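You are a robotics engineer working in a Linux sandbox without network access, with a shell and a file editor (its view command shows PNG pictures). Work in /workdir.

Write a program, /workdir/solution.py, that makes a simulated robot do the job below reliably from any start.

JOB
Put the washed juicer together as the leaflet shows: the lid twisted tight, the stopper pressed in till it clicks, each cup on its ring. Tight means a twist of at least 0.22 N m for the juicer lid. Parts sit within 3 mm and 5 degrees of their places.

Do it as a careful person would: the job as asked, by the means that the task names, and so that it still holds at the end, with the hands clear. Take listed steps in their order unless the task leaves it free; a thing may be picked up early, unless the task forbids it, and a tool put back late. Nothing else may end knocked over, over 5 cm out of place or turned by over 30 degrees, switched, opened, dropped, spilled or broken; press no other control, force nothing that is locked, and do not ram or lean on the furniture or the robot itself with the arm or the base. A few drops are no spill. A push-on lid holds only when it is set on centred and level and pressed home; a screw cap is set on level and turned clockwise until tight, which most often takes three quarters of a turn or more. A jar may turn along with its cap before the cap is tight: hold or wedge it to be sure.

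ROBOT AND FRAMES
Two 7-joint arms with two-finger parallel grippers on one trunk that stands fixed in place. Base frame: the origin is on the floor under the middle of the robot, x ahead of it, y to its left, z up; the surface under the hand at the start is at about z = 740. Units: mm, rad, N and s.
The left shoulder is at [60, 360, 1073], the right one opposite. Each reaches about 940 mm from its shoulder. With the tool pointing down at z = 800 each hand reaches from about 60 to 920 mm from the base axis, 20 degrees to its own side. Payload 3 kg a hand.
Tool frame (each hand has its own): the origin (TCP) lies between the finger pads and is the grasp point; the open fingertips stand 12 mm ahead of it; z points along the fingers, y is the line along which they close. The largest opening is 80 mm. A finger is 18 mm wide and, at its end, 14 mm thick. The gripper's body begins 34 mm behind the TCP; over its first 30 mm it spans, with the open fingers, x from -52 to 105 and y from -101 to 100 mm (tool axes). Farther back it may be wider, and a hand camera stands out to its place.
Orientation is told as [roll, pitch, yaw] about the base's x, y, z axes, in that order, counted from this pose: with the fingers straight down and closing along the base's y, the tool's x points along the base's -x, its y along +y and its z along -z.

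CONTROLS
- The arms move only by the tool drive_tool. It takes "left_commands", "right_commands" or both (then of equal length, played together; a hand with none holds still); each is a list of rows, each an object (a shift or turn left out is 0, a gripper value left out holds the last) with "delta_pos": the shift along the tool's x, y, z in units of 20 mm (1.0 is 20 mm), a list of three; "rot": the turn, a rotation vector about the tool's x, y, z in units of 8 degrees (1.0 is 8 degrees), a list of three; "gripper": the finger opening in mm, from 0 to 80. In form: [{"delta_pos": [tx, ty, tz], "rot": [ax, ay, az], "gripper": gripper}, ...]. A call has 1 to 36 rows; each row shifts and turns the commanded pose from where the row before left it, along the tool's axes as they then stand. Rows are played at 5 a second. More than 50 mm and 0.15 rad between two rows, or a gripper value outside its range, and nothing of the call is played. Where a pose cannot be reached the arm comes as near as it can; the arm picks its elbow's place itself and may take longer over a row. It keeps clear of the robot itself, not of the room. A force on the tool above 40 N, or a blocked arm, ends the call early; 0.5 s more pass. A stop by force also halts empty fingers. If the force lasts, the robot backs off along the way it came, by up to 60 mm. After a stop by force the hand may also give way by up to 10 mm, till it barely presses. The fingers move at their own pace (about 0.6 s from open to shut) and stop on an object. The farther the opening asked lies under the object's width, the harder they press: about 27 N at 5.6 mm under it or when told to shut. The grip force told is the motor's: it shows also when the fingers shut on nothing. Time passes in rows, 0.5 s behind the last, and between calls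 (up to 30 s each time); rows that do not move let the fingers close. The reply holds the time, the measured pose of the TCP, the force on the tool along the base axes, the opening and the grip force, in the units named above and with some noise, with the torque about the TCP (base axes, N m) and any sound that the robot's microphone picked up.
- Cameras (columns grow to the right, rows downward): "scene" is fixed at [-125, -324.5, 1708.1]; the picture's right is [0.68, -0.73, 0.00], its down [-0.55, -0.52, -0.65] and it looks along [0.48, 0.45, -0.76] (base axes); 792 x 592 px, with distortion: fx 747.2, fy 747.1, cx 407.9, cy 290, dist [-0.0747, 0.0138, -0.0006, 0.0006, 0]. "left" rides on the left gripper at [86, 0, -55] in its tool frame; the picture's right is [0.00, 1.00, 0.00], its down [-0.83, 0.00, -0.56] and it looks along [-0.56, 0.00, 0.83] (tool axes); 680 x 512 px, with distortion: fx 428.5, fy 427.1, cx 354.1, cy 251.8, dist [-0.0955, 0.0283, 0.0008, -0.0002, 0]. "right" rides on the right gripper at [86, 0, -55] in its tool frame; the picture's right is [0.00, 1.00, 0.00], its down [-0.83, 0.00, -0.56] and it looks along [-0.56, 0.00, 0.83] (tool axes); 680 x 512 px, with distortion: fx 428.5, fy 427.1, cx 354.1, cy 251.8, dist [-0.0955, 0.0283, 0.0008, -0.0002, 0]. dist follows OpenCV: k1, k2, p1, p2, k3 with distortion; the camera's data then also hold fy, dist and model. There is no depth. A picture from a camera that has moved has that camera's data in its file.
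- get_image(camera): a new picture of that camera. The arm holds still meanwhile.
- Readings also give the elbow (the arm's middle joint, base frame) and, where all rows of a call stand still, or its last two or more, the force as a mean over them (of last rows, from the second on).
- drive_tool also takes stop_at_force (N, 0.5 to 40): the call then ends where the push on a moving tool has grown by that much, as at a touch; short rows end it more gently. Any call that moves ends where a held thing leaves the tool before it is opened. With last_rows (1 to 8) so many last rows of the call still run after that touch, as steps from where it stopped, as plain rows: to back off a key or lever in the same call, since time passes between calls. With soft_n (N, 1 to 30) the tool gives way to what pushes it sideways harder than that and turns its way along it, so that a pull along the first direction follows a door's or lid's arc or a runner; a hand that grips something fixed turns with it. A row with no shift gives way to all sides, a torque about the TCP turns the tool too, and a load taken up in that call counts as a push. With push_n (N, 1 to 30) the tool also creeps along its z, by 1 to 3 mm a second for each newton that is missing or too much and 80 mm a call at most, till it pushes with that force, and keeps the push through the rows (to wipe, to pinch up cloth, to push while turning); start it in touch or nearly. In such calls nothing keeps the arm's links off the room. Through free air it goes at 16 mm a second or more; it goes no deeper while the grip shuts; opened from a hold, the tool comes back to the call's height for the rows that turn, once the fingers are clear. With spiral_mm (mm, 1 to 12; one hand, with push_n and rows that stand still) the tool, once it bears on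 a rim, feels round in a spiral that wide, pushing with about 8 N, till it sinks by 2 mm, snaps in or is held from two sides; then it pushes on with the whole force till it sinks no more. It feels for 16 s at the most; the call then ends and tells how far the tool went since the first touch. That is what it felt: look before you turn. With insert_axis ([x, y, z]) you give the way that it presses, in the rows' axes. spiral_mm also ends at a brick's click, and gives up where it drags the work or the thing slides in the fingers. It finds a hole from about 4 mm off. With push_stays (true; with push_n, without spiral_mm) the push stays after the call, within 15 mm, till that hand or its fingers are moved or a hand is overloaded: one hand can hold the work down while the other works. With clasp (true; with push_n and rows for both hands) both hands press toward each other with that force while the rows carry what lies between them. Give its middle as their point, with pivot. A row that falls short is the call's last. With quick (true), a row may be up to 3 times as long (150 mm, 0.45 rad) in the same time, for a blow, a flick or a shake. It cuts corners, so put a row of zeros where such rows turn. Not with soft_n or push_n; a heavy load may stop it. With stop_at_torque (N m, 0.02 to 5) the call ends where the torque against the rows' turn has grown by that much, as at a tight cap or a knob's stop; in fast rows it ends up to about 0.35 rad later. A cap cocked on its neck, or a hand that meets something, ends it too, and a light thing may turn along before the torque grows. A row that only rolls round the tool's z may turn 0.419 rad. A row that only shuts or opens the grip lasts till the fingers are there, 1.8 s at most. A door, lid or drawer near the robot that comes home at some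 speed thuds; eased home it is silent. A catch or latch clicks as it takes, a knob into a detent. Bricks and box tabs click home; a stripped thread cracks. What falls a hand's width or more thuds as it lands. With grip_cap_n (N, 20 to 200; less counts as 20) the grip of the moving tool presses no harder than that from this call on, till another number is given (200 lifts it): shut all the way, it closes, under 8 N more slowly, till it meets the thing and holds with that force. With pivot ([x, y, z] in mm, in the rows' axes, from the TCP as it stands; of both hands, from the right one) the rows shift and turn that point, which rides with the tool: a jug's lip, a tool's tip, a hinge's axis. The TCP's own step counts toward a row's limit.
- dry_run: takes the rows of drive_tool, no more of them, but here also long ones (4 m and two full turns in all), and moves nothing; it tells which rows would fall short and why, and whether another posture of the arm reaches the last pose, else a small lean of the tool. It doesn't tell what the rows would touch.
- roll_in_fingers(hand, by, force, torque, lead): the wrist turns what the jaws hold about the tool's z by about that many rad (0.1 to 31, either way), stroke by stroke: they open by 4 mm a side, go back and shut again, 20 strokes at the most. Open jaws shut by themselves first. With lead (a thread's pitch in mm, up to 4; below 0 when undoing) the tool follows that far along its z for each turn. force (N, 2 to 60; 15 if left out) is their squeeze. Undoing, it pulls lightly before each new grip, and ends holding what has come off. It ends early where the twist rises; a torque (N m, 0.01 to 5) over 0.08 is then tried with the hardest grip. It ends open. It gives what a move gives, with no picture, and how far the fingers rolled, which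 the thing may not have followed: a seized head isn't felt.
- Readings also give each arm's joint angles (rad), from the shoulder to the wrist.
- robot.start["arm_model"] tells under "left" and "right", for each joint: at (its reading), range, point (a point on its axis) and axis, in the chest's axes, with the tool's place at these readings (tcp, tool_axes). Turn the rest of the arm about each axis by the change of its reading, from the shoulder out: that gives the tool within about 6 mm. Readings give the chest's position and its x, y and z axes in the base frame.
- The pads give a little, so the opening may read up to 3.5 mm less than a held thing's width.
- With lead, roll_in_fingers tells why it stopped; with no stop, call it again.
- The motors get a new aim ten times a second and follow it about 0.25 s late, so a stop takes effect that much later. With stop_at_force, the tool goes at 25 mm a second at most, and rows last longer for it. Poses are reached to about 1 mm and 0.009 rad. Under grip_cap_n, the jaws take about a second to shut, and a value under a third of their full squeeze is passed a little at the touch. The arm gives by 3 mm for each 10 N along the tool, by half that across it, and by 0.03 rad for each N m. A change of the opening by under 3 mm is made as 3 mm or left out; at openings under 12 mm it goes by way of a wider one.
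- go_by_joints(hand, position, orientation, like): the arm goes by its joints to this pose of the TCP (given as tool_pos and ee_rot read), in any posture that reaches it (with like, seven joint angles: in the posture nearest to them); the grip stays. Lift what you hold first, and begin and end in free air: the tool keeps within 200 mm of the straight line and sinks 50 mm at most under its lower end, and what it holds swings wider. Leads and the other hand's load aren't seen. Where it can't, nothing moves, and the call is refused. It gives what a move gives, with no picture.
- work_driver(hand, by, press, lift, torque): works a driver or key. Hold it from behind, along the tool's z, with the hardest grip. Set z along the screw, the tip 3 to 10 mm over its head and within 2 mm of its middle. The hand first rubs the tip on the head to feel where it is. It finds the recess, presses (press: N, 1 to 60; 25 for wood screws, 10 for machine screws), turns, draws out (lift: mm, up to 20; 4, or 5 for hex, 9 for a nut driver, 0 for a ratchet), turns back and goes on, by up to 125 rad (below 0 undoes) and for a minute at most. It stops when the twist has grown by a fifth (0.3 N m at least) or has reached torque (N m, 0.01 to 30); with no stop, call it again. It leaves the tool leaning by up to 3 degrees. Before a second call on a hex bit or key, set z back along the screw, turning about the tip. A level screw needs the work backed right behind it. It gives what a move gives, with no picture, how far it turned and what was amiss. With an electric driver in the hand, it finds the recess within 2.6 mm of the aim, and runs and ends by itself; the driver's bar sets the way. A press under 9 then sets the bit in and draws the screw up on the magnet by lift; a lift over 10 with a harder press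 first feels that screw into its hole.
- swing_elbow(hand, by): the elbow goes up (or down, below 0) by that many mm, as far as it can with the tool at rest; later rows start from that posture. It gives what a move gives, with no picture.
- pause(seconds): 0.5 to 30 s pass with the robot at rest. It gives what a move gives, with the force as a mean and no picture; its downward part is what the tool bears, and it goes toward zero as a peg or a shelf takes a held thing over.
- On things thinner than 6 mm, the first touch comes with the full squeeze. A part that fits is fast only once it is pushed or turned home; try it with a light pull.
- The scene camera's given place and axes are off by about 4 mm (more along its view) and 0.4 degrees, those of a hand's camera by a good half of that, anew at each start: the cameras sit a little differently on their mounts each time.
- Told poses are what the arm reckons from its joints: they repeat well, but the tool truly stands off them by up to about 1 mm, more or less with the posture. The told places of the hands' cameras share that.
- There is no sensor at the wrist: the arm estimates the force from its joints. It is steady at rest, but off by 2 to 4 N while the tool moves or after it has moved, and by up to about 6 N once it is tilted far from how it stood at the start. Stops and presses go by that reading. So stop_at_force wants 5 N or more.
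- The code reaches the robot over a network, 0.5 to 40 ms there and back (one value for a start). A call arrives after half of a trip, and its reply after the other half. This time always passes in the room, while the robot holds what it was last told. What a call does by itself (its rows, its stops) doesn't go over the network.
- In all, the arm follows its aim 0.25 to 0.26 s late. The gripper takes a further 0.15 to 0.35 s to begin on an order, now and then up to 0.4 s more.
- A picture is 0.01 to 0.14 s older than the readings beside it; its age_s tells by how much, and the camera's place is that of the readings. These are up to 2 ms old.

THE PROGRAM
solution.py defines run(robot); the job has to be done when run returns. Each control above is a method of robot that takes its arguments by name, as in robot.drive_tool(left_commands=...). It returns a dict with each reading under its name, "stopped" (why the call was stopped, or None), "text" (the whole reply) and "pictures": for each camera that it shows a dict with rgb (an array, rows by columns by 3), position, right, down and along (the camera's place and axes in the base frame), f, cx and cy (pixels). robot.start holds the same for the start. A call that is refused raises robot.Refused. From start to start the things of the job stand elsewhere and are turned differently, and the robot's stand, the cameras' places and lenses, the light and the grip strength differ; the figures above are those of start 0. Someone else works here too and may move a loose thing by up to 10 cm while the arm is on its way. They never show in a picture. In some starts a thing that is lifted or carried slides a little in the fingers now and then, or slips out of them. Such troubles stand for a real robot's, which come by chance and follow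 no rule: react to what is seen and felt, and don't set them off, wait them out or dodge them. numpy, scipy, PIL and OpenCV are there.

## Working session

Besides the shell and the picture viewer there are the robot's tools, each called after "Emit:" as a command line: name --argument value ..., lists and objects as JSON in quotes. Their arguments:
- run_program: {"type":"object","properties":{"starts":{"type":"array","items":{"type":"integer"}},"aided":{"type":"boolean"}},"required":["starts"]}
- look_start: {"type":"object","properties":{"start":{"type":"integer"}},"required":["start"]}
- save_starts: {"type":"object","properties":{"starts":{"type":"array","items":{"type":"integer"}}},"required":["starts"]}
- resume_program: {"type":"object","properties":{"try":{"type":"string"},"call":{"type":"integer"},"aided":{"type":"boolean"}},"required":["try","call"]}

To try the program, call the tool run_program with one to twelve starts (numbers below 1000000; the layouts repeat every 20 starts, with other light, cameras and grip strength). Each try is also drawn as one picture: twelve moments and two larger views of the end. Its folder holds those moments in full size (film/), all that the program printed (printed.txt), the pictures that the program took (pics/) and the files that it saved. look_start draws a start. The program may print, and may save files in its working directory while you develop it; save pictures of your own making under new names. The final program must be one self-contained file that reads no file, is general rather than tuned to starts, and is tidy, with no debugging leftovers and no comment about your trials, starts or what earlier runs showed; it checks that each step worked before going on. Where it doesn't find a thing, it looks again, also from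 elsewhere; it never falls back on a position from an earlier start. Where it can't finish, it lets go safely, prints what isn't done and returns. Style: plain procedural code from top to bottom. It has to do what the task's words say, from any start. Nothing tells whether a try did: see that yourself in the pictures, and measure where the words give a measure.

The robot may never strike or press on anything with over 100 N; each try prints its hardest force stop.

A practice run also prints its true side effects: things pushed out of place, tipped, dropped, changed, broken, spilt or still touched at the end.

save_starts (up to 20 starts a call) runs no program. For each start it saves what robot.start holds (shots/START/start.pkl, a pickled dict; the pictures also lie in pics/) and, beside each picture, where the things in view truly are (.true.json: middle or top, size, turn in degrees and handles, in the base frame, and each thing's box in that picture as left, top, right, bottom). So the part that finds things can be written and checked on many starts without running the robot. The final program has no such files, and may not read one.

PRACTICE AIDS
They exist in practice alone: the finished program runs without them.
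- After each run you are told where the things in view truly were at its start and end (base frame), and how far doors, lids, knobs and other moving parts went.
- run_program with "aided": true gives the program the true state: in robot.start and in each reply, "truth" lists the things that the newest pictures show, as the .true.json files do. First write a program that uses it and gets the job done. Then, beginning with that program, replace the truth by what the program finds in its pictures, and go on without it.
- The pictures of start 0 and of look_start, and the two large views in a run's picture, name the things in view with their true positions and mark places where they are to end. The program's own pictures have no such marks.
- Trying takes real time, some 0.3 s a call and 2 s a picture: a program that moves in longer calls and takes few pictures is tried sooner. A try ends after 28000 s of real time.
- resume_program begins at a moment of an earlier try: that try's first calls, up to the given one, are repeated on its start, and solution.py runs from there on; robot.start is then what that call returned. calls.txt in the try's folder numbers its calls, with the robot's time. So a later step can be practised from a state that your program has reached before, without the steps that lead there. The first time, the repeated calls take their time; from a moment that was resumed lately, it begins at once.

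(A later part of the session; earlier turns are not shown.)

```bash
cd /workdir && ls && ls src dev && wc -l src/* && cat src/a_*.py src/b_*.py
```

```text
data
dev
dump.py
dump2.py
pics
runs
shots
solution.py
src
start0
dev:
_e.py
bias.py
build.py
bundle.py
e1.py
e10.py
e11.py
e2.py
e3.py
e4.py
e5.py
e6.py
e7.py
e8.py
e9.py
ed.py
ik.py
lg.sh
lib0.py
lib1.py
m1.py
m2.py
m3.py
m4.py
m5.py
m6.py
m7.py
m8.py
m9.py
meas.py
mk.py
mount0.pkl
pl.py
rv.py
slips.py
t1.py
t10.py
t11.py
t12.py
t13.py
t2.py
t3.py
t4.py
t5.py
t6.py
t7.py
t8.py
t9.py
tune.py
vt.py
wrap.py

src:
a_head.py
b_shapes.py
c_vision.py
d_search.py
e_arms.py
f_plan.py
g_look.py
h_job.py
   82 src/a_head.py
  163 src/b_shapes.py
  199 src/c_vision.py
  177 src/d_search.py
  258 src/e_arms.py
  187 src/f_plan.py
  159 src/g_look.py
  384 src/h_job.py
 1609 total
"""Puts the slow juicer together in the order of its leaflet.

Lengths are in mm and angles in rad. The place of a thing is a 4 x 4 matrix with its origin in the
middle of the thing's foot. The pose of a hand is [x, y, z, roll, pitch, yaw], as the robot reads it.
"""
import cv2
import numpy as np
from scipy.ndimage import map_coordinates
from scipy.spatial.transform import Rotation

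TABLE = 740.0
HANDS = ('left', 'right')
UP = np.array([0.0, 0.0, 1.0])
DEG = np.pi / 180
FALLEN = 30 * DEG
TOOL_DOWN = np.diag([-1.0, 1.0, -1.0])

where = {}      # name: place in the base frame, for each thing that is not in a hand
held = {}       # hand: (name, place in the tool frame)
mount = {}      # camera: correction of its place
state = {}      # the robot, its last readings, the work area and the parts on the motor so far
rng = np.random.default_rng(0)


class Trouble(Exception):
    """A step did not work out."""


# ---------------------------------------------------------------- geometry

def unit(v):
    return v / np.maximum(np.linalg.norm(v, axis=-1, keepdims=True), 1e-9)


def heading(angle):
    return np.array([np.cos(angle), np.sin(angle), 0.0])


def wrap(angle, period=2 * np.pi):
    return (angle + period / 2) % period - period / 2


def frame(position, rotation=np.eye(3)):
    place = np.eye(4)
    place[:3, :3], place[:3, 3] = rotation, position
    return place


def upright(position, yaw=0.0):
    return frame(position, Rotation.from_rotvec(yaw * UP).as_matrix())


def yaw_of(place):
    return np.arctan2(place[1, 0], place[0, 0])


def tilt_of(place):
    return np.arccos(np.clip(place[2, 2], -1, 1))


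def carry(place, points):
    return points @ place[:3, :3].T + place[:3, 3]


def local(place, points):
    return (points - place[:3, 3]) @ place[:3, :3]


def shifted(twist, pivot):
    """The motion that turns by twist[3:] about the pivot and shifts by twist[:3]."""
    turn = Rotation.from_rotvec(twist[3:]).as_matrix()
    return frame(pivot - turn @ pivot + twist[:3], turn)


def tool_axes(poses):
    return Rotation.from_euler('xyz', np.asarray(poses)[..., 3:]).as_matrix() @ TOOL_DOWN


def tool_frame(pose):
    return frame(pose[:3], tool_axes(pose))


# ---------------------------------------------------------------- shapes of the things

def tube(z0, z1, r0, r1=None, wall=99.0, x=0.0, clear=False):
    """An upright round solid with the radius r0 at the height z0 and r1 at z1."""
    return dict(z=(z0, z1), low=(r0,), high=(r1 or r0,), wall=wall, x=x, clear=clear)


def block(z0, z1, low, high=None):
    """A solid between two rectangles, each given as (x0, x1, y0, y1)."""
    return dict(z=(z0, z1), low=low, high=high or low, clear=False)


def ring(r, z, x=0.0, y=0.0, arc=(0, 360)):
    """Points along a level circle, each with its tangent."""
    count = int(max(r, 12) * (arc[1] - arc[0]) * DEG / 3)
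    a = (arc[0] + (np.arange(count) + 0.5) * (arc[1] - arc[0]) / count) * DEG
    return np.stack([x + r * np.cos(a), y + r * np.sin(a), z + 0 * a, -np.sin(a), np.cos(a), 0 * a], 1)


def line(a, b, step=2.5):
    """Points along a straight edge, each with its tangent."""
    a, b = np.array(a, float), np.array(b, float)
    length = np.linalg.norm(b - a)
    along = np.linspace(1.5, length - 1.5, max(3, int(length / step)))[:, None]
    return np.hstack([a + along * unit(b - a), 0 * along + unit(b - a)])


def outline(z, x0, x1, y0, y1, step=2.5):
    corners = [(x0, y0, z), (x1, y0, z), (x1, y1, z), (x0, y1, z)]
    return np.vstack([line(corners[i - 1], corners[i], step) for i in range(4)])


def posts(z0, z1, x0, x1, y0, y1):
    return np.vstack([line((x, y, z0), (x, y, z1)) for x in (x0, x1) for y in (y0, y1)])


def shape(solids, marks, paint, edges=(), flanks=(), period=None, rests=()):
    """Marks are the level edges that show from above. Flanks are cones, (r0, z0, r1, z1, x), whose
    outline depends on the viewpoint. The period is the turn after which the thing looks the same.
    Rests are its tilts, in degrees about its x and y, when it has fallen over."""
    skin = []
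    for solid in solids:
        z0, z1 = solid['z']
        for t in np.linspace(0, 1, int((z1 - z0) / 9) + 2):
            size = (1 - t) * np.array(solid['low']) + t * np.array(solid['high'])
            z = z0 + t * (z1 - z0)
            skin.append(ring(size[0], z, solid['x'])[::2] if len(size) == 1 else outline(z, *size, step=7))
    skin = np.vstack(skin)[:, :3]
    middle = (skin.min(0) + skin.max(0)) / 2
    return dict(solids=solids, marks=np.vstack(marks), edges=np.vstack([*marks, *edges]), flanks=flanks, rests=rests,
                paint=[(colour, np.vstack(points)[:, :3]) for colour, *points in paint], period=period,
                skin=skin, middle=middle, reach=np.linalg.norm(skin - middle, axis=1).max(),
                radius=np.hypot(skin[:, 0], skin[:, 1]).max(), height=skin[:, 2].max())


def cup(clear, paint, edges):
    return shape([tube(0, 76, 26.8, 29.7, 2.5, clear=clear), tube(0, 4, 26.8, clear=clear)],
                 [ring(30, 75.6), ring(27.15, 75.7)], paint, [ring(27.1, 0.4), *edges], [(27.1, 0, 29.9, 76, 0)],
                 rests=[(0, 88), (0, 180)])


SHAPES = {
    'motor': shape(
        [block(0, 6, (-140, 140, -65, 65)), tube(6, 95, 60, 57), tube(95, 102, 55.8, wall=4.3), tube(95, 126, 7, 5)],
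        [ring(r, 6, x) for r in (31.3, 33.6) for x in (-100, 100)]
        + [ring(r, 102, arc=(-70, 250)) for r in (51.6, 55.8)],
        [('red', ring(25, 95), ring(40, 95)),
         ('light', *[line((x - 18, y, 6), (x + 18, y, 6)) for x in (-100, 100) for y in (-45, -41)])],
        [line((-105, y, 6), (105, y, 6), 6) for y in (-65, 65)] + [line((x, -30, 6), (x, 30, 6)) for x in (-140, 140)],
        period=2 * np.pi),
    'leaflet': shape(
        [block(0, 265, (-210, 210, -96, 96), (-210, 210, 52, 56))],
        [line((-210, -96, 1), (210, -96, 1), 5)],
        [('red', [(x, -80.6, 28) for x in (-162, -42, 106, 136)], [(x, -37.6, 105) for x in (-162, -82, 0, 162)]),
         ('dark', [(x, -80.6, 28) for x in (56, 66, 86, 156)]), ('light', [(x, -80.6, 28) for x in (-110, -95, 10, 30)])],
        [line((x, -96, 1), (x, 52, 265), 5) for x in (-210, 210)], period=2 * np.pi),
    'block': shape(
        [block(0, 18, (-20, 20, -20, 20))], [outline(18, -20, 20, -20, 20), ring(6.5, 18)],
        [('tan', ring(14, 18))], [outline(0, -20, 20, -20, 20), posts(0, 18, -20, 20, -20, 20)], period=np.pi / 2),
    'hopper': shape(
        [tube(0, 16, 28.7, wall=3), tube(16, 36.5, 28.7, 44.5, 5), tube(36.5, 45, 44.5, wall=3.3)],
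        [ring(44.8, 45.2), ring(41.1, 45.1)], [('red', ring(43, 45), ring(33, 29))],
        [ring(44.8, 36.4), ring(41.1, 36.5), ring(20.9, 15.7), ring(29, 1)],
        [(29, 0, 29, 16, 0), (44.7, 36.5, 44.7, 45, 0)], rests=[(0, 67), (0, 180)]),
    'bowl': shape(
        [tube(0, 50, 49.5, wall=2.5, clear=True), tube(0, 4, 49.5, wall=37), tube(0, 29, 11.5, x=-90),
         block(10, 24, (-82, -49, -8, 8)), block(0, 16, (-11, 11, -56, -49)), block(8, 12, (49, 92, -16, 16)),
         block(12, 30, (48, 93, -16.5, -14.5)), block(12, 30, (48, 93, 14.5, 16.5))],
        [ring(49.5, 50), ring(47, 50), ring(49.5, 4), ring(12.8, 4), ring(11.5, 29, -90), ring(6, 29, -90),
         outline(16, -11, 11, -56, -49), *[line((50, y, 30), (93, y, 30)) for y in (-16.8, 16.8)]],
        [('orange', outline(16, -9, 9, -55, -51)), ('dark', ring(30, 4), ring(8, 29, -90))],
        [line((-79, y, 24), (-52, y, 24)) for y in (-8, 8)] + [line((50, y, 30), (93, y, 30)) for y in (-14.4, 14.4)],
        [(10.8, 0, 11.5, 29, -90), (49.5, 0, 49.5, 50, 0)], period=2 * np.pi, rests=[(-90, 0), (0, 180)]),
    'seal': shape(
        [tube(0, 4, 12, wall=3.5), tube(4, 12, 17.7, wall=9.2)], [ring(18.1, 11.3), ring(8.5, 11.8)], [('white', ring(13, 12))],
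        [ring(18.1, 3.6), ring(9, 0)], [(18.1, 4, 18.1, 12, 0)], rests=[(0, 90), (0, 180)]),
    'gate': shape(
        [block(0, 32, (-5, 5, -13.5, 13.5))], [outline(31.7, -4.9, 4.9, -13.1, 13.1, 1.5)],
        [('yellow', outline(32, -2, 2, -10.5, 10.5))],
        [outline(1.1, -4.7, 4.7, -13.1, 13.1, 1.5), posts(1, 31, -4.9, 4.9, -13.1, 13.1)],
        period=np.pi, rests=[(0, 90), (90, 0), (0, 180)]),
    'stopper': shape(
        [tube(0, 11.5, 5.8), tube(11.5, 21.5, 11), tube(21.5, 24, 11, 9)], [ring(11.1, 21.6)], [('orange', ring(7, 24))],
        [ring(9.4, 23.4), ring(11, 11.5), ring(5.7, 0)], [(11, 11.5, 11, 21.5, 0), (5.9, 0, 5.9, 11.5, 0)],
        rests=[(0, 66), (0, 90), (0, 180)]),
    'auger': shape(
        [tube(0, 30, 19.5, 27), tube(30, 48, 28), tube(48, 58, 27, 20), tube(58, 74, 11)],
        [ring(11, 72.6)], [('brown', ring(6, 74), ring(17, 58))],
        [ring(11, 57.5), ring(20, -0.5)], [(11, 58, 11, 74, 0)], rests=[(0, 80), (0, 120)]),
    'cage': shape(
        [tube(0, 6, 45.5, wall=4.3), tube(6, 44, 45.5, wall=4.3, clear=True), tube(44, 55, 45.5, wall=4.3)],
        [ring(r, z) for r in (45.5, 41.2) for z in (55, 6)], [('light', ring(43.5, 55))],
        [ring(45.5, 44), ring(41.2, 44), ring(45.5, 0.5)], rests=[(0, 90), (0, 180)]),
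    'strainer': shape(
        [tube(0, 8, 24.5, wall=6.2), tube(8, 51.5, 24.5, 37.5, 2), tube(51.5, 63.5, 39.5, wall=3.3)],
        [ring(39.5, 63.5), ring(36.2, 63.5)], [('dark', ring(37.8, 63.5))],
        [ring(39.5, 51.5), ring(36, 52.3), ring(18.4, 7), ring(25, 1.5)],
        [(24.5, 8, 37.5, 51, 0), (39.5, 51.5, 39.5, 63.5, 0)], rests=[(0, 74), (0, 180)]),
    'lid': shape(
        [tube(0, 14, 53.7, wall=3.3), tube(14, 36, 49.7, wall=2.5, clear=True),
         tube(36, 50, 49.7, 24.6, 5, clear=True), tube(50, 95, 24.6, wall=4, clear=True)],
        [ring(24.6, 95), ring(20.8, 95), ring(53.7, 14), ring(49.7, 36.3), ring(20.8, 50)], [('plain', ring(35, 44))],
        [ring(53.7, 0), ring(47.2, 14), ring(24.7, 50.8)], [(24.6, 50, 24.6, 95, 0)], rests=[(0, 113)]),
    'pulp cup': cup(False, [('dark', ring(28, 76), ring(10, 60))], []),
    'pusher': shape(
        [tube(0, 43, 19), tube(43, 50, 19, 25), tube(50, 53, 25), tube(53, 86, 14), tube(86, 88, 14, 11)],
        [ring(13.9, 85), ring(25, 52.5)], [('dark', ring(7, 88), ring(20, 53))],
        [ring(19, -1), ring(13.9, 52.8)], [(13.9, 53, 13.9, 85, 0), (19.4, 0, 19.4, 43, 0)],
        rests=[(0, 84), (0, 108)]),
    'juice cup': cup(True, [('plain', ring(28, 76))], [ring(24.1, 3.8)]),
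    'finger': shape(
        [block(-12, 12, (-9, 9, 0, 16), (-9, 9, 0, 14)), block(-36, -12, (-11, 11, 2, 30), (-10, 10, 0, 18))],
        [outline(12, -9, 9, 0, 14)], []),
}


def laid_down(name, rotation):
    """The place of a thing that is turned so, with its middle over the origin and its lowest point on it."""
    model = SHAPES[name]
    return frame(-np.append((rotation @ model['middle'])[:2], (model['skin'] @ rotation[2]).min()), rotation)


def gap(name, points, opaque=False):
    """Signed distance from points, given in the thing's own frame, to its solids."""
    x, y, z = points[..., 0], points[..., 1], points[..., 2]
    nearest = np.full(x.shape, np.inf)
    for solid in SHAPES[name]['solids']:
        if opaque and solid['clear']:
            continue
        z0, z1 = solid['z']
        t = np.clip((z - z0) / (z1 - z0), 0, 1)
        size = [a + t * (b - a) for a, b in zip(solid['low'], solid['high'])]
        if len(size) == 1:
            beyond = np.hypot(x - solid['x'], y) - size[0]
            apart = [np.maximum(beyond, -beyond - solid['wall'])]
        else:
            apart = [np.maximum(size[0] - x, x - size[1]), np.maximum(size[2] - y, y - size[3])]
        apart.append(np.maximum(z0 - z, z - z1))
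        outside = np.sqrt(sum(np.maximum(d, 0) ** 2 for d in apart))
        nearest = np.minimum(nearest, outside + np.minimum(np.maximum.reduce(apart), 0))
    return nearest
```

```bash
cd /workdir && cat src/c_*.py src/d_*.py
```

```text
# ---------------------------------------------------------------- pictures

LENS = frame([86, 0, -55], np.array([[0, 1, 0], [-0.8273, 0, -0.5618], [-0.5618, 0, 0.8273]]).T)
SECTORS = 8
COLOURS = ('red', 'orange', 'yellow', 'brown', 'tan', 'white', 'light', 'dark', 'plain')


def colour_maps(rgb):
    """One map for each of COLOURS, from a picture in which the lit table has the value 1."""
    hue, sat, value = cv2.split(cv2.cvtColor(rgb, cv2.COLOR_RGB2HSV))
    hue, shade = (hue + 60) % 360 - 60, min(np.median(value[:350]), 1)
    maps = dict(red=(abs(hue) < 11) & (sat > 0.3), orange=(abs(hue - 25) < 10) & (sat > 0.62),
                yellow=(abs(hue - 50) < 12) & (sat > 0.5), brown=(abs(hue - 19) < 8) & (sat > 0.28) & (value < 1.3),
                tan=(abs(hue - 31) < 7) & (abs(sat - 0.45) < 0.18), white=(sat < 0.28) & (value > 1.1 * shade),
                light=(sat < 0.25) & (value > 0.9 * shade), dark=(sat < 0.35) & (value < 0.78),
                plain=(sat < 0.2) & (value > 0.55 * shade) & (value < 1.25))
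    return np.stack([maps[colour] for colour in COLOURS])


def find_edges(rgb):
    """Edge points to a fraction of a pixel and, for each sector of direction, a map of the nearest one."""
    dx, dy = cv2.Sobel(rgb, cv2.CV_32F, 1, 0), cv2.Sobel(rgb, cv2.CV_32F, 0, 1)
    xx, yy, xy = (dx * dx).mean(2), (dy * dy).mean(2), (dx * dy).mean(2)
    angle = 0.5 * np.arctan2(2 * xy, xx - yy)
    size = np.sqrt((xx + yy + np.hypot(xx - yy, 2 * xy)) / 2)
    noise = max(np.median(size), 2.0)
    slopes = [(8 * size * f(angle)).astype(np.int16) for f in (np.cos, np.sin)]
    rows, cols = np.nonzero(cv2.Canny(*slopes, 8 * 1.7 * noise, 8 * 3.3 * noise, L2gradient=True))
    points, angle = np.stack([cols, rows], 1).astype(np.float32), angle[rows, cols]
    normal = np.stack([np.cos(angle), np.sin(angle)], 1)
    a, b, c = [map_coordinates(size, (points + k * normal).T[::-1], order=1, mode='nearest') for k in (-1, 0, 1)]
    points += normal * np.clip(0.5 * (a - c) / np.minimum(a - 2 * b + c, -1e-3), -0.7, 0.7)[:, None]
    nearest = np.zeros((SECTORS, *size.shape), np.uint16)
    for sector in range(SECTORS):
        chosen = np.nonzero(abs(wrap(angle - sector * np.pi / SECTORS, np.pi)) < 20 * DEG)[0]
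        if len(chosen):
            others = np.ones(size.shape, np.uint8)
            others[rows[chosen], cols[chosen]] = 0
            labels = cv2.distanceTransformWithLabels(others, cv2.DIST_L2, 5, labelType=cv2.DIST_LABEL_PIXEL)[1]
            nearest[sector] = chosen[labels - 1]
    return np.vstack([points, [[-99, -99]]]).astype(np.float32), nearest


def make_view(picture, hand, tool, opening):
    lens = np.array([[picture['f'], 0, picture['cx']], [0, picture['fy'], picture['cy']], [0, 0, 1]])
    maps = cv2.initUndistortRectifyMap(lens, np.array(picture['dist']), None, lens, picture['rgb'].shape[1::-1], cv2.CV_32F)
    rgb = cv2.GaussianBlur(cv2.remap(picture['rgb'].astype(np.float32), *maps, cv2.INTER_CUBIC, None, cv2.BORDER_REPLICATE), (0, 0), 0.8)
    points, nearest = find_edges(rgb)
    greys = state.setdefault('greys', {}).setdefault(hand, [])
    greys.append(np.median(rgb[:350], (0, 1)))
    fingers = [('finger', tool @ upright([0, side * opening / 2, 0], (1 - side) * np.pi / 2)) for side in (1, -1)]
    return dict(hand=hand, tool=tool, lens=lens, size=np.array(rgb.shape[1::-1]), points=points, nearest=nearest,
                colours=colour_maps(np.maximum(rgb, 0) / np.median(greys[:8], 0)), fingers=fingers)


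def camera_of(view):
    return view['tool'] @ LENS @ mount.get(view['hand'], np.eye(4))


def project(view, points):
    """The pixels of points in the base frame, and their depths."""
    seen = local(camera_of(view), points) @ view['lens'].T
    return seen[..., :2] / np.maximum(seen[..., 2:], 1e-3), seen[..., 2]


def in_picture(view, pixels):
    return ((pixels > 3) & (pixels < view['size'] - 4)).all(-1)


def cell(view, pixels):
    """Row and column of the pixels."""
    index = np.clip(pixels + 0.5, 0, view['size'] - 1).astype(np.intp)
    return index[..., 1], index[..., 0]


def sector_of(normals):
    return np.round(np.arctan2(normals[..., 1], normals[..., 0]) * SECTORS / np.pi).astype(np.intp) % SECTORS


def normals_of(view, points, tangents):
    along = unit(project(view, points + 0.1 * tangents)[0] - project(view, points)[0])
    return along[..., ::-1] * [-1, 1]


def in_sight(view, points, scene):
    """Which points lie in the picture with nothing of the scene, a list of (name, place), before them."""
    eye = camera_of(view)[:3, 3]
    free = in_picture(view, project(view, points)[0])
    rays, length = unit(eye - points), np.linalg.norm(eye - points, axis=1)
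    for name, place in scene + view['fingers']:
        middle, reach = carry(place, SHAPES[name]['middle']), SHAPES[name]['reach']
        closest = ((middle - points) * rays).sum(1)
        chord = np.sqrt(np.maximum(reach ** 2 - ((middle - points) ** 2).sum(1) + closest ** 2, 0))
        first, last = np.maximum(closest - chord, 1.5), np.minimum(closest + chord, length)
        hit = np.nonzero(free & (last > first))[0]
        if len(hit):
            steps = first[hit, None] + (last - first)[hit, None] * np.linspace(0, 1, 64) ** 1.3
            path = local(place, points[hit, None] + steps[..., None] * rays[hit, None])
            free[hit] = gap(name, path.astype(np.float32), True).min(1) > (1.0 if name == 'finger' else -0.3)
    return free


def edges_from(eye, name, place):
    """The edges of a thing as seen from the eye: points and tangents in the base frame."""
    eye, model = local(place, eye), SHAPES[name]
    edges = [model['edges']]
    cones = [(*s['low'], s['z'][0], *s['high'], s['z'][1], s['x']) for s in model['solids'] if 'x' in s]
    for r0, z0, r1, z1, x in cones if tilt_of(place) > FALLEN else model['flanks']:
        cosine = (r0 + (r1 - r0) / (z1 - z0) * (eye[2] - z0)) / max(np.hypot(eye[0] - x, eye[1]), 1e-6)
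        for side in (1, -1) if abs(cosine) < 0.9 else ():
            out = heading(np.arctan2(eye[1], eye[0] - x) + side * np.arccos(cosine))
            edges.append(line(r0 * out + [x, 0, z0], r1 * out + [x, 0, z1]))
    edges = np.vstack(edges)
    return carry(place, edges[:, :3]), edges[:, 3:] @ place[:3, :3].T


def paint_of(name, place):
    """The colours of a thing, each with its points in the base frame."""
    paint, skin = SHAPES[name]['paint'], SHAPES[name]['skin']
    if tilt_of(place) > FALLEN and len(paint) == 1:
        paint = [(paint[0][0], 0.93 * skin[::len(skin) // 150 + 1] + 0.07 * SHAPES[name]['middle'])]
    return [(COLOURS.index(colour), carry(place, spots)) for colour, spots in paint]


def pixel_rates(view, points, pivot):
    """How the pixels of points change with each of the six parts of a twist about the pivot."""
    moves = [0.1 * axis + 0 * points for axis in np.eye(3)] + [np.cross(1e-3 * axis, points - pivot) for axis in np.eye(3)]
    rates = np.stack([project(view, points + move)[0] - project(view, points)[0] for move in moves], -1)
    return rates / np.repeat([0.1, 1e-3], 3)


def expected(view, group, others, pivot):
    """What the view should show of a group of things: its edges and its coloured points."""
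    eye = camera_of(view)[:3, 3]
    points, tangents = map(np.vstack, zip(*[edges_from(eye, *thing) for thing in group]))
    paint = [entry for thing in group for entry in paint_of(*thing)]
    colours = np.concatenate([np.full(len(spots), colour) for colour, spots in paint])
    spots = np.vstack([spots for _, spots in paint])
    free = in_sight(view, np.vstack([points, spots]), group + others)
    edge_free, spot_free = free[:len(points)], free[len(points):]
    points, spots = points[edge_free], spots[spot_free]
    pixels, depth = project(view, points)
    normals = normals_of(view, points, tangents[edge_free])
    return dict(view=view, pixels=pixels, normals=normals, sectors=sector_of(normals), rates=pixel_rates(view, points, pivot),
                slack=np.hypot(0.8, 0.25 * view['lens'][0, 0] / depth), colours=colours[spot_free],
                spots=project(view, spots)[0], spot_rates=pixel_rates(view, spots, pivot))


def misses(model, twists):
    """For each twist: the way from each expected edge point to the nearest edge, across it and in all."""
    view = model['view']
    pixels = model['pixels'] + np.tensordot(twists, model['rates'], (1, 2))
    way = view['points'][view['nearest'][(model['sectors'], *cell(view, pixels))]] - pixels
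    across = (way * model['normals']).sum(-1)
    return across, np.maximum(abs(across), np.linalg.norm(way, axis=-1) - 1.0)


def freedom(shift, turn, axes=np.eye(3)):
    """Twists, as columns, that are one standard deviation of a place along and about the given axes."""
    spread = np.kron(np.eye(2), axes) * np.concatenate([shift, np.array(turn) * DEG])
    return spread[:, spread.any(0)]


def fit(views, group, others, spread, pivot=None, starts=120):
    """Moves a group of things as one body, within the spread, till its edges lie on those of the views.
    Gives the motion, the shares of its edges and colours that the views bear out, and the edges' count."""
    pivot = group[0][1][:3, 3] if pivot is None else pivot
    motion, best, size = np.eye(4), np.zeros(spread.shape[1]), spread.shape[1]
    for scatter, widths in ((1.2, (4, 3, 2, 1.5, 1, 1)), (0.25, (2, 1.5, 1, 1, 1))):
        moved = [(name, motion @ place) for name, place in group]
        models = [expected(view, moved, others, carry(motion, pivot)) for view in views]
        models = [model for model in models if len(model['pixels']) > 5]
        count = sum(len(model['pixels']) for model in models)
        if not models:
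            return dict(motion=motion, edges=0.0, colour=0.0, count=0, models=[])
        weight = min(0.5, 8 / count ** 0.5)
        tries = scatter * rng.standard_normal((starts if scatter > 1 else starts // 4, size))
        tries[0] = 0
        for width in widths:
            normal, pull = np.eye(size), -(best + tries)
            for model in models:
                rates = np.einsum('ni,nij->nj', model['normals'], model['rates']) @ spread
                across, apart = misses(model, tries @ spread.T)
                slack = width * model['slack']
                trust = weight * np.exp(-0.5 * (apart / slack) ** 2) / model['slack'] ** 2
                normal = normal + (trust @ (rates[:, :, None] * rates[:, None]).reshape(len(rates), -1)).reshape(-1, size, size)
                pull = pull + (trust * across) @ rates
            tries = tries + np.linalg.solve(normal, pull[..., None])[..., 0]
        twists = tries @ spread.T
        edges = sum(np.exp(-0.5 * (misses(m, twists)[1] / m['slack']) ** 2).sum(1) for m in models)
        colour = sum(m['view']['colours'][(m['colours'], *cell(m['view'], m['spots'] + np.tensordot(twists, m['spot_rates'], (1, 2))))].sum(1)
                     for m in models)
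        k = np.argmax(weight * (edges + 0.3 * colour) - 0.5 * ((best + tries) ** 2).sum(1))
        best, motion = best + tries[k], shifted(twists[k], carry(motion, pivot)) @ motion
    spots = sum(len(model['spots']) for model in models)
    return dict(motion=motion, edges=edges[k] / count, colour=(colour[k] + 0.5) / (spots + 1), count=count,
                models=models, twist=twists[k])


# ---------------------------------------------------------------- finding things

GRID = 2.0


def scene(*without):
    """All known things but the named ones, as a list of (name, place)."""
    return [(name, place) for name, place in where.items() if name not in without]


def on_table(name, shift=3.0, turn=3.0):
    return freedom([shift, shift, 0.5], [0, 0, turn if SHAPES[name]['period'] else 0])


def open_pixels(view, blockers):
    """A map of the pixels that are not covered by the fingers or the given things."""
    covered = np.zeros(view['size'][::-1], np.uint8)
    for name, place in blockers + view['fingers']:
        skin = SHAPES[name]['skin']
        pixels, depth = project(view, carry(place, skin[skin[:, 2] > 8] if name == 'motor' else skin))
        if (depth > 20).any():
            cv2.fillConvexPoly(covered, cv2.convexHull(pixels[depth > 20].astype(np.int32)), 1)
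    return covered == 0


def layer(views, masks, xs, ys, z, slack):
    """How well the views together show, over a level plane, an edge of each direction and each colour."""
    grid = np.stack([*np.meshgrid(xs, ys, indexing='ij'), np.full((len(xs), len(ys)), z)], -1).reshape(-1, 3)
    total, count = np.zeros((SECTORS + len(COLOURS), len(grid)), np.float32), np.full(len(grid), 0.3, np.float32)
    for view, mask in zip(views, masks):
        pixels, depth = project(view, grid)
        seen = np.nonzero(in_picture(view, pixels) & mask[cell(view, pixels)])[0]
        pixels, reach = pixels[seen].astype(np.float32), slack * view['lens'][0, 0] / depth[seen]
        index = cell(view, pixels)
        steps = [project(view, grid[seen] + axis)[0] - pixels for axis in np.eye(3)[:2]]
        for sector in range(SECTORS):
            along = steps[0] * np.cos(sector * np.pi / SECTORS) + steps[1] * np.sin(sector * np.pi / SECTORS)
            way = view['points'][view['nearest'][(sector_of(along[:, ::-1] * [-1, 1]), *index)]] - pixels
            total[sector, seen] += np.exp(-0.5 * np.minimum((way ** 2).sum(1) / reach ** 2, 50))
        total[SECTORS:, seen] += view['colours'][:, index[0], index[1]]
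        count[seen] += 1
    return (total / count).reshape(-1, len(xs), len(ys))


def guesses(views, name, low, high, blockers, slack=1.5, number=5):
    """The likeliest places of a thing that stands on the table between the corners low and high."""
    model, margin = SHAPES[name], int(SHAPES[name]['radius'] / GRID) + 16
    xs, ys = [np.arange(low[i] - margin * GRID, high[i] + margin * GRID, GRID) for i in (0, 1)]
    masks = [open_pixels(view, blockers) for view in views]
    marks = model['marks'][::len(model['marks']) // 90 + 1]
    paint = [(SECTORS + COLOURS.index(colour), spots[::len(spots) // 15 + 1]) for colour, spots in model['paint']]
    heights = {round(z) for points in [marks] + [spots for _, spots in paint] for z in points[:, 2]}
    layers = {z: layer(views, masks, xs, ys, TABLE + z, slack) for z in heights}

    def mean(kinds, points):
        cells = np.round(points[:, :2] / GRID).astype(int) + margin
        return sum(layers[round(z)][kind, i:i + len(xs) - 2 * margin, j:j + len(ys) - 2 * margin]
                   for kind, (i, j), z in zip(kinds, cells, points[:, 2])) / len(points)

    yaws = np.arange(0, model['period'] or 1e-3, min(2.5 * slack / model['radius'], 0.2))
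    score, best_yaw = 0.0, 0.0
    for yaw in yaws:
        turn = upright([0, 0, 0], yaw)
        kinds = sector_of(carry(turn, marks[:, 3:]))
        value = mean(kinds, carry(turn, marks[:, :3]))
        for kind, spots in paint:
            value = value * (0.25 + mean([kind] * len(spots), carry(turn, spots)))
        score, best_yaw = np.maximum(score, value), np.where(value > score, yaw, best_yaw)
    grid = np.stack(np.meshgrid(xs[margin:-margin], ys[margin:-margin], [TABLE], indexing='ij'), -1)[:, :, 0]
    for other, place in scene(name):
        if place[2, 3] < TABLE + 3:
            score[gap(other, local(place, grid + 3 * UP)) < 3] = 0
            score[np.linalg.norm(grid - place[:3, 3], axis=-1) < 25] = 0
    found = []
    for _ in range(number):
        k = np.unravel_index(score.argmax(), score.shape)
        found.append(upright(grid[k], best_yaw[k]))
        score[np.linalg.norm(grid - grid[k], axis=-1) < 8] = 0
    return found


def merit(result):
    return result['edges'] * (0.3 + 0.7 * result['colour']) * result['count'] / (result['count'] + 10)


def search(views, name, low, high, slack=1.5):
    """The best place for a thing on the table, and how well the views bear it out."""
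    blockers = [thing for thing in scene(name) if thing[0] in ('motor', 'leaflet')]
    best = (0.0, None)
    for place in guesses(views, name, low, high, blockers, slack):
        near = [view for view in views if in_picture(view, project(view, carry(place, SHAPES[name]['skin']))[0]).any()]
        result = fit(near, [(name, place)], scene(name), on_table(name, 2 * slack, 2.0), starts=40)
        if merit(result) > best[0]:
            best = (merit(result), result['motion'] @ place)
    return best


def leeway(name, place, shift, turn):
    """How far the place of a thing that stands or lies somewhere may be off."""
    return on_table(name, shift, turn) if tilt_of(place) < 2 * DEG else freedom([shift, shift, 1.0], [2, 2, turn])


def odd_spots(views, name, low, high, number=4):
    """Points on the table at which the views show edges and the colour of a thing, and no known thing stands."""
    model = SHAPES[name]
    xs, ys = [np.arange(low[i], high[i], 4.0) for i in (0, 1)]
    shown = layer(views, [open_pixels(view, scene(name)) for view in views], xs, ys, TABLE + 0.7 * model['radius'], 3.0)
    edges, colour = [cv2.GaussianBlur(part, (0, 0), model['reach'] / 8)
                     for part in (shown[:SECTORS].mean(0), shown[SECTORS + COLOURS.index(model['paint'][-1][0])])]
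    score, grid = edges * (0.1 + colour), np.stack(np.meshgrid(xs, ys, [TABLE], indexing='ij'), -1)[:, :, 0]
    spots = []
    while len(spots) < number and score.max() > 0:
        spots.append(grid[np.unravel_index(score.argmax(), score.shape)])
        score[np.linalg.norm(grid - spots[-1], axis=-1) < 0.7 * model['reach']] = 0
    return spots


def search_fallen(views, name, spots):
    """The best place for a thing that has fallen over near one of the spots, and how well the views bear it out."""
    model, found = SHAPES[name], [(0.0, None)]
    for spot in spots:
        near = [view for view in views if in_picture(view, project(view, spot + 10 * UP)[0])][:5]
        for rest in model['rests']:
            lying = laid_down(name, Rotation.from_rotvec(np.array([*rest, 0]) * DEG).as_matrix())
            turns = model['period'] or rest[1] < 180
            spread, trials = freedom([model['reach'] / 4] * 2 + [1.0], [0, 0, 8 * bool(turns)]), []
            for yaw in np.arange(0, 360 if turns else 1, 20) * DEG:
                place = upright(spot, yaw) @ lying
                result = fit(near, [(name, place)], scene(name), spread, spot, starts=48)
                trials.append((merit(result), result['motion'] @ place))
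            for _, place in sorted(trials, key=lambda trial: -trial[0])[:2]:
                result = fit(near, [(name, place)], scene(name), leeway(name, place, 3, 4), carry(place, model['middle']))
                found.append((merit(result), result['motion'] @ place))
    return max(found, key=lambda entry: entry[0])


def calibrate(views, names):
    """Adjusts the mounts of the cameras and the places of the things till all views agree."""
    size = 12 + 3 * len(names)
    normal = np.diag(np.concatenate([np.tile([2.0] * 3 + [0.005] * 3, 2), np.tile([5, 5, 0.1], len(names))]) ** -2.0)
    pull = np.zeros(size)
    for h, hand in enumerate(HANDS):
        so_far = mount.get(hand, np.eye(4))
        pull[6 * h:6 * h + 6] = -np.diag(normal)[:6] * np.append(so_far[:3, 3], Rotation.from_matrix(so_far[:3, :3]).as_rotvec())
    sightings = []
    for view in views:
        camera, h = camera_of(view), HANDS.index(view['hand'])
        for n, name in enumerate(names):
            place = where[name]
            result = fit([view], [(name, place)], scene(name), freedom([2.5, 2.5, 1.5], [0, 0, bool(SHAPES[name]['period'])]), starts=40)
            if result['edges'] < 0.4 or result['count'] < 0.3 * len(SHAPES[name]['marks']):
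                continue
            model = result['models'][0]
            apart = misses(model, result['twist'][None])[1][0]
            rates = np.einsum('ni,nij->nj', model['normals'], model['rates'])
            known = (rates.T * np.exp(-0.5 * (apart / model['slack']) ** 2) / model['slack'] ** 2) @ rates * 0.3
            parts = [0, 1, 2, 5]
            spread = np.linalg.inv(known[np.ix_(parts, parts)] + np.diag([1e-3, 1e-3, 1e-3, 1.0]))
            weight = np.linalg.inv(spread + np.diag([0.3, 0.3, 0.5, 0.003]) ** 2)
            effect = np.zeros((6, size))
            effect[:3, 6 * h:6 * h + 3] = effect[3:, 6 * h + 3:6 * h + 6] = -camera[:3, :3]
            effect[:3, 6 * h + 3:6 * h + 6] = -np.cross(camera[:3, :3].T, place[:3, 3] - camera[:3, 3]).T
            effect[[0, 1, 5], 12 + 3 * n + np.arange(3)] = 1
            seen = np.append((result['motion'] @ place - place)[:3, 3], yaw_of(result['motion']))
            sightings.append((effect[parts], weight, seen))
    step = np.zeros(size)
    for tolerance in (1e4, 30, 10, 10):
        trust = [1 / (1 + (seen - a @ step) @ w @ (seen - a @ step) / tolerance) for a, w, seen in sightings]
        step = np.linalg.solve(normal + sum(t * a.T @ w @ a for t, (a, w, _) in zip(trust, sightings)),
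                               pull + sum(t * a.T @ w @ seen for t, (a, w, seen) in zip(trust, sightings)))
    for h, hand in enumerate(HANDS):
        mount[hand] = mount.get(hand, np.eye(4)) @ shifted(step[6 * h:6 * h + 6], np.zeros(3))
    for name, (x, y, yaw) in zip(names, step[12:].reshape(-1, 3)):
        where[name] = upright([*where[name][:2, 3] + [x, y], TABLE], yaw_of(where[name]) + yaw)
    return np.array([seen - a @ step for a, w, seen in sightings])
```

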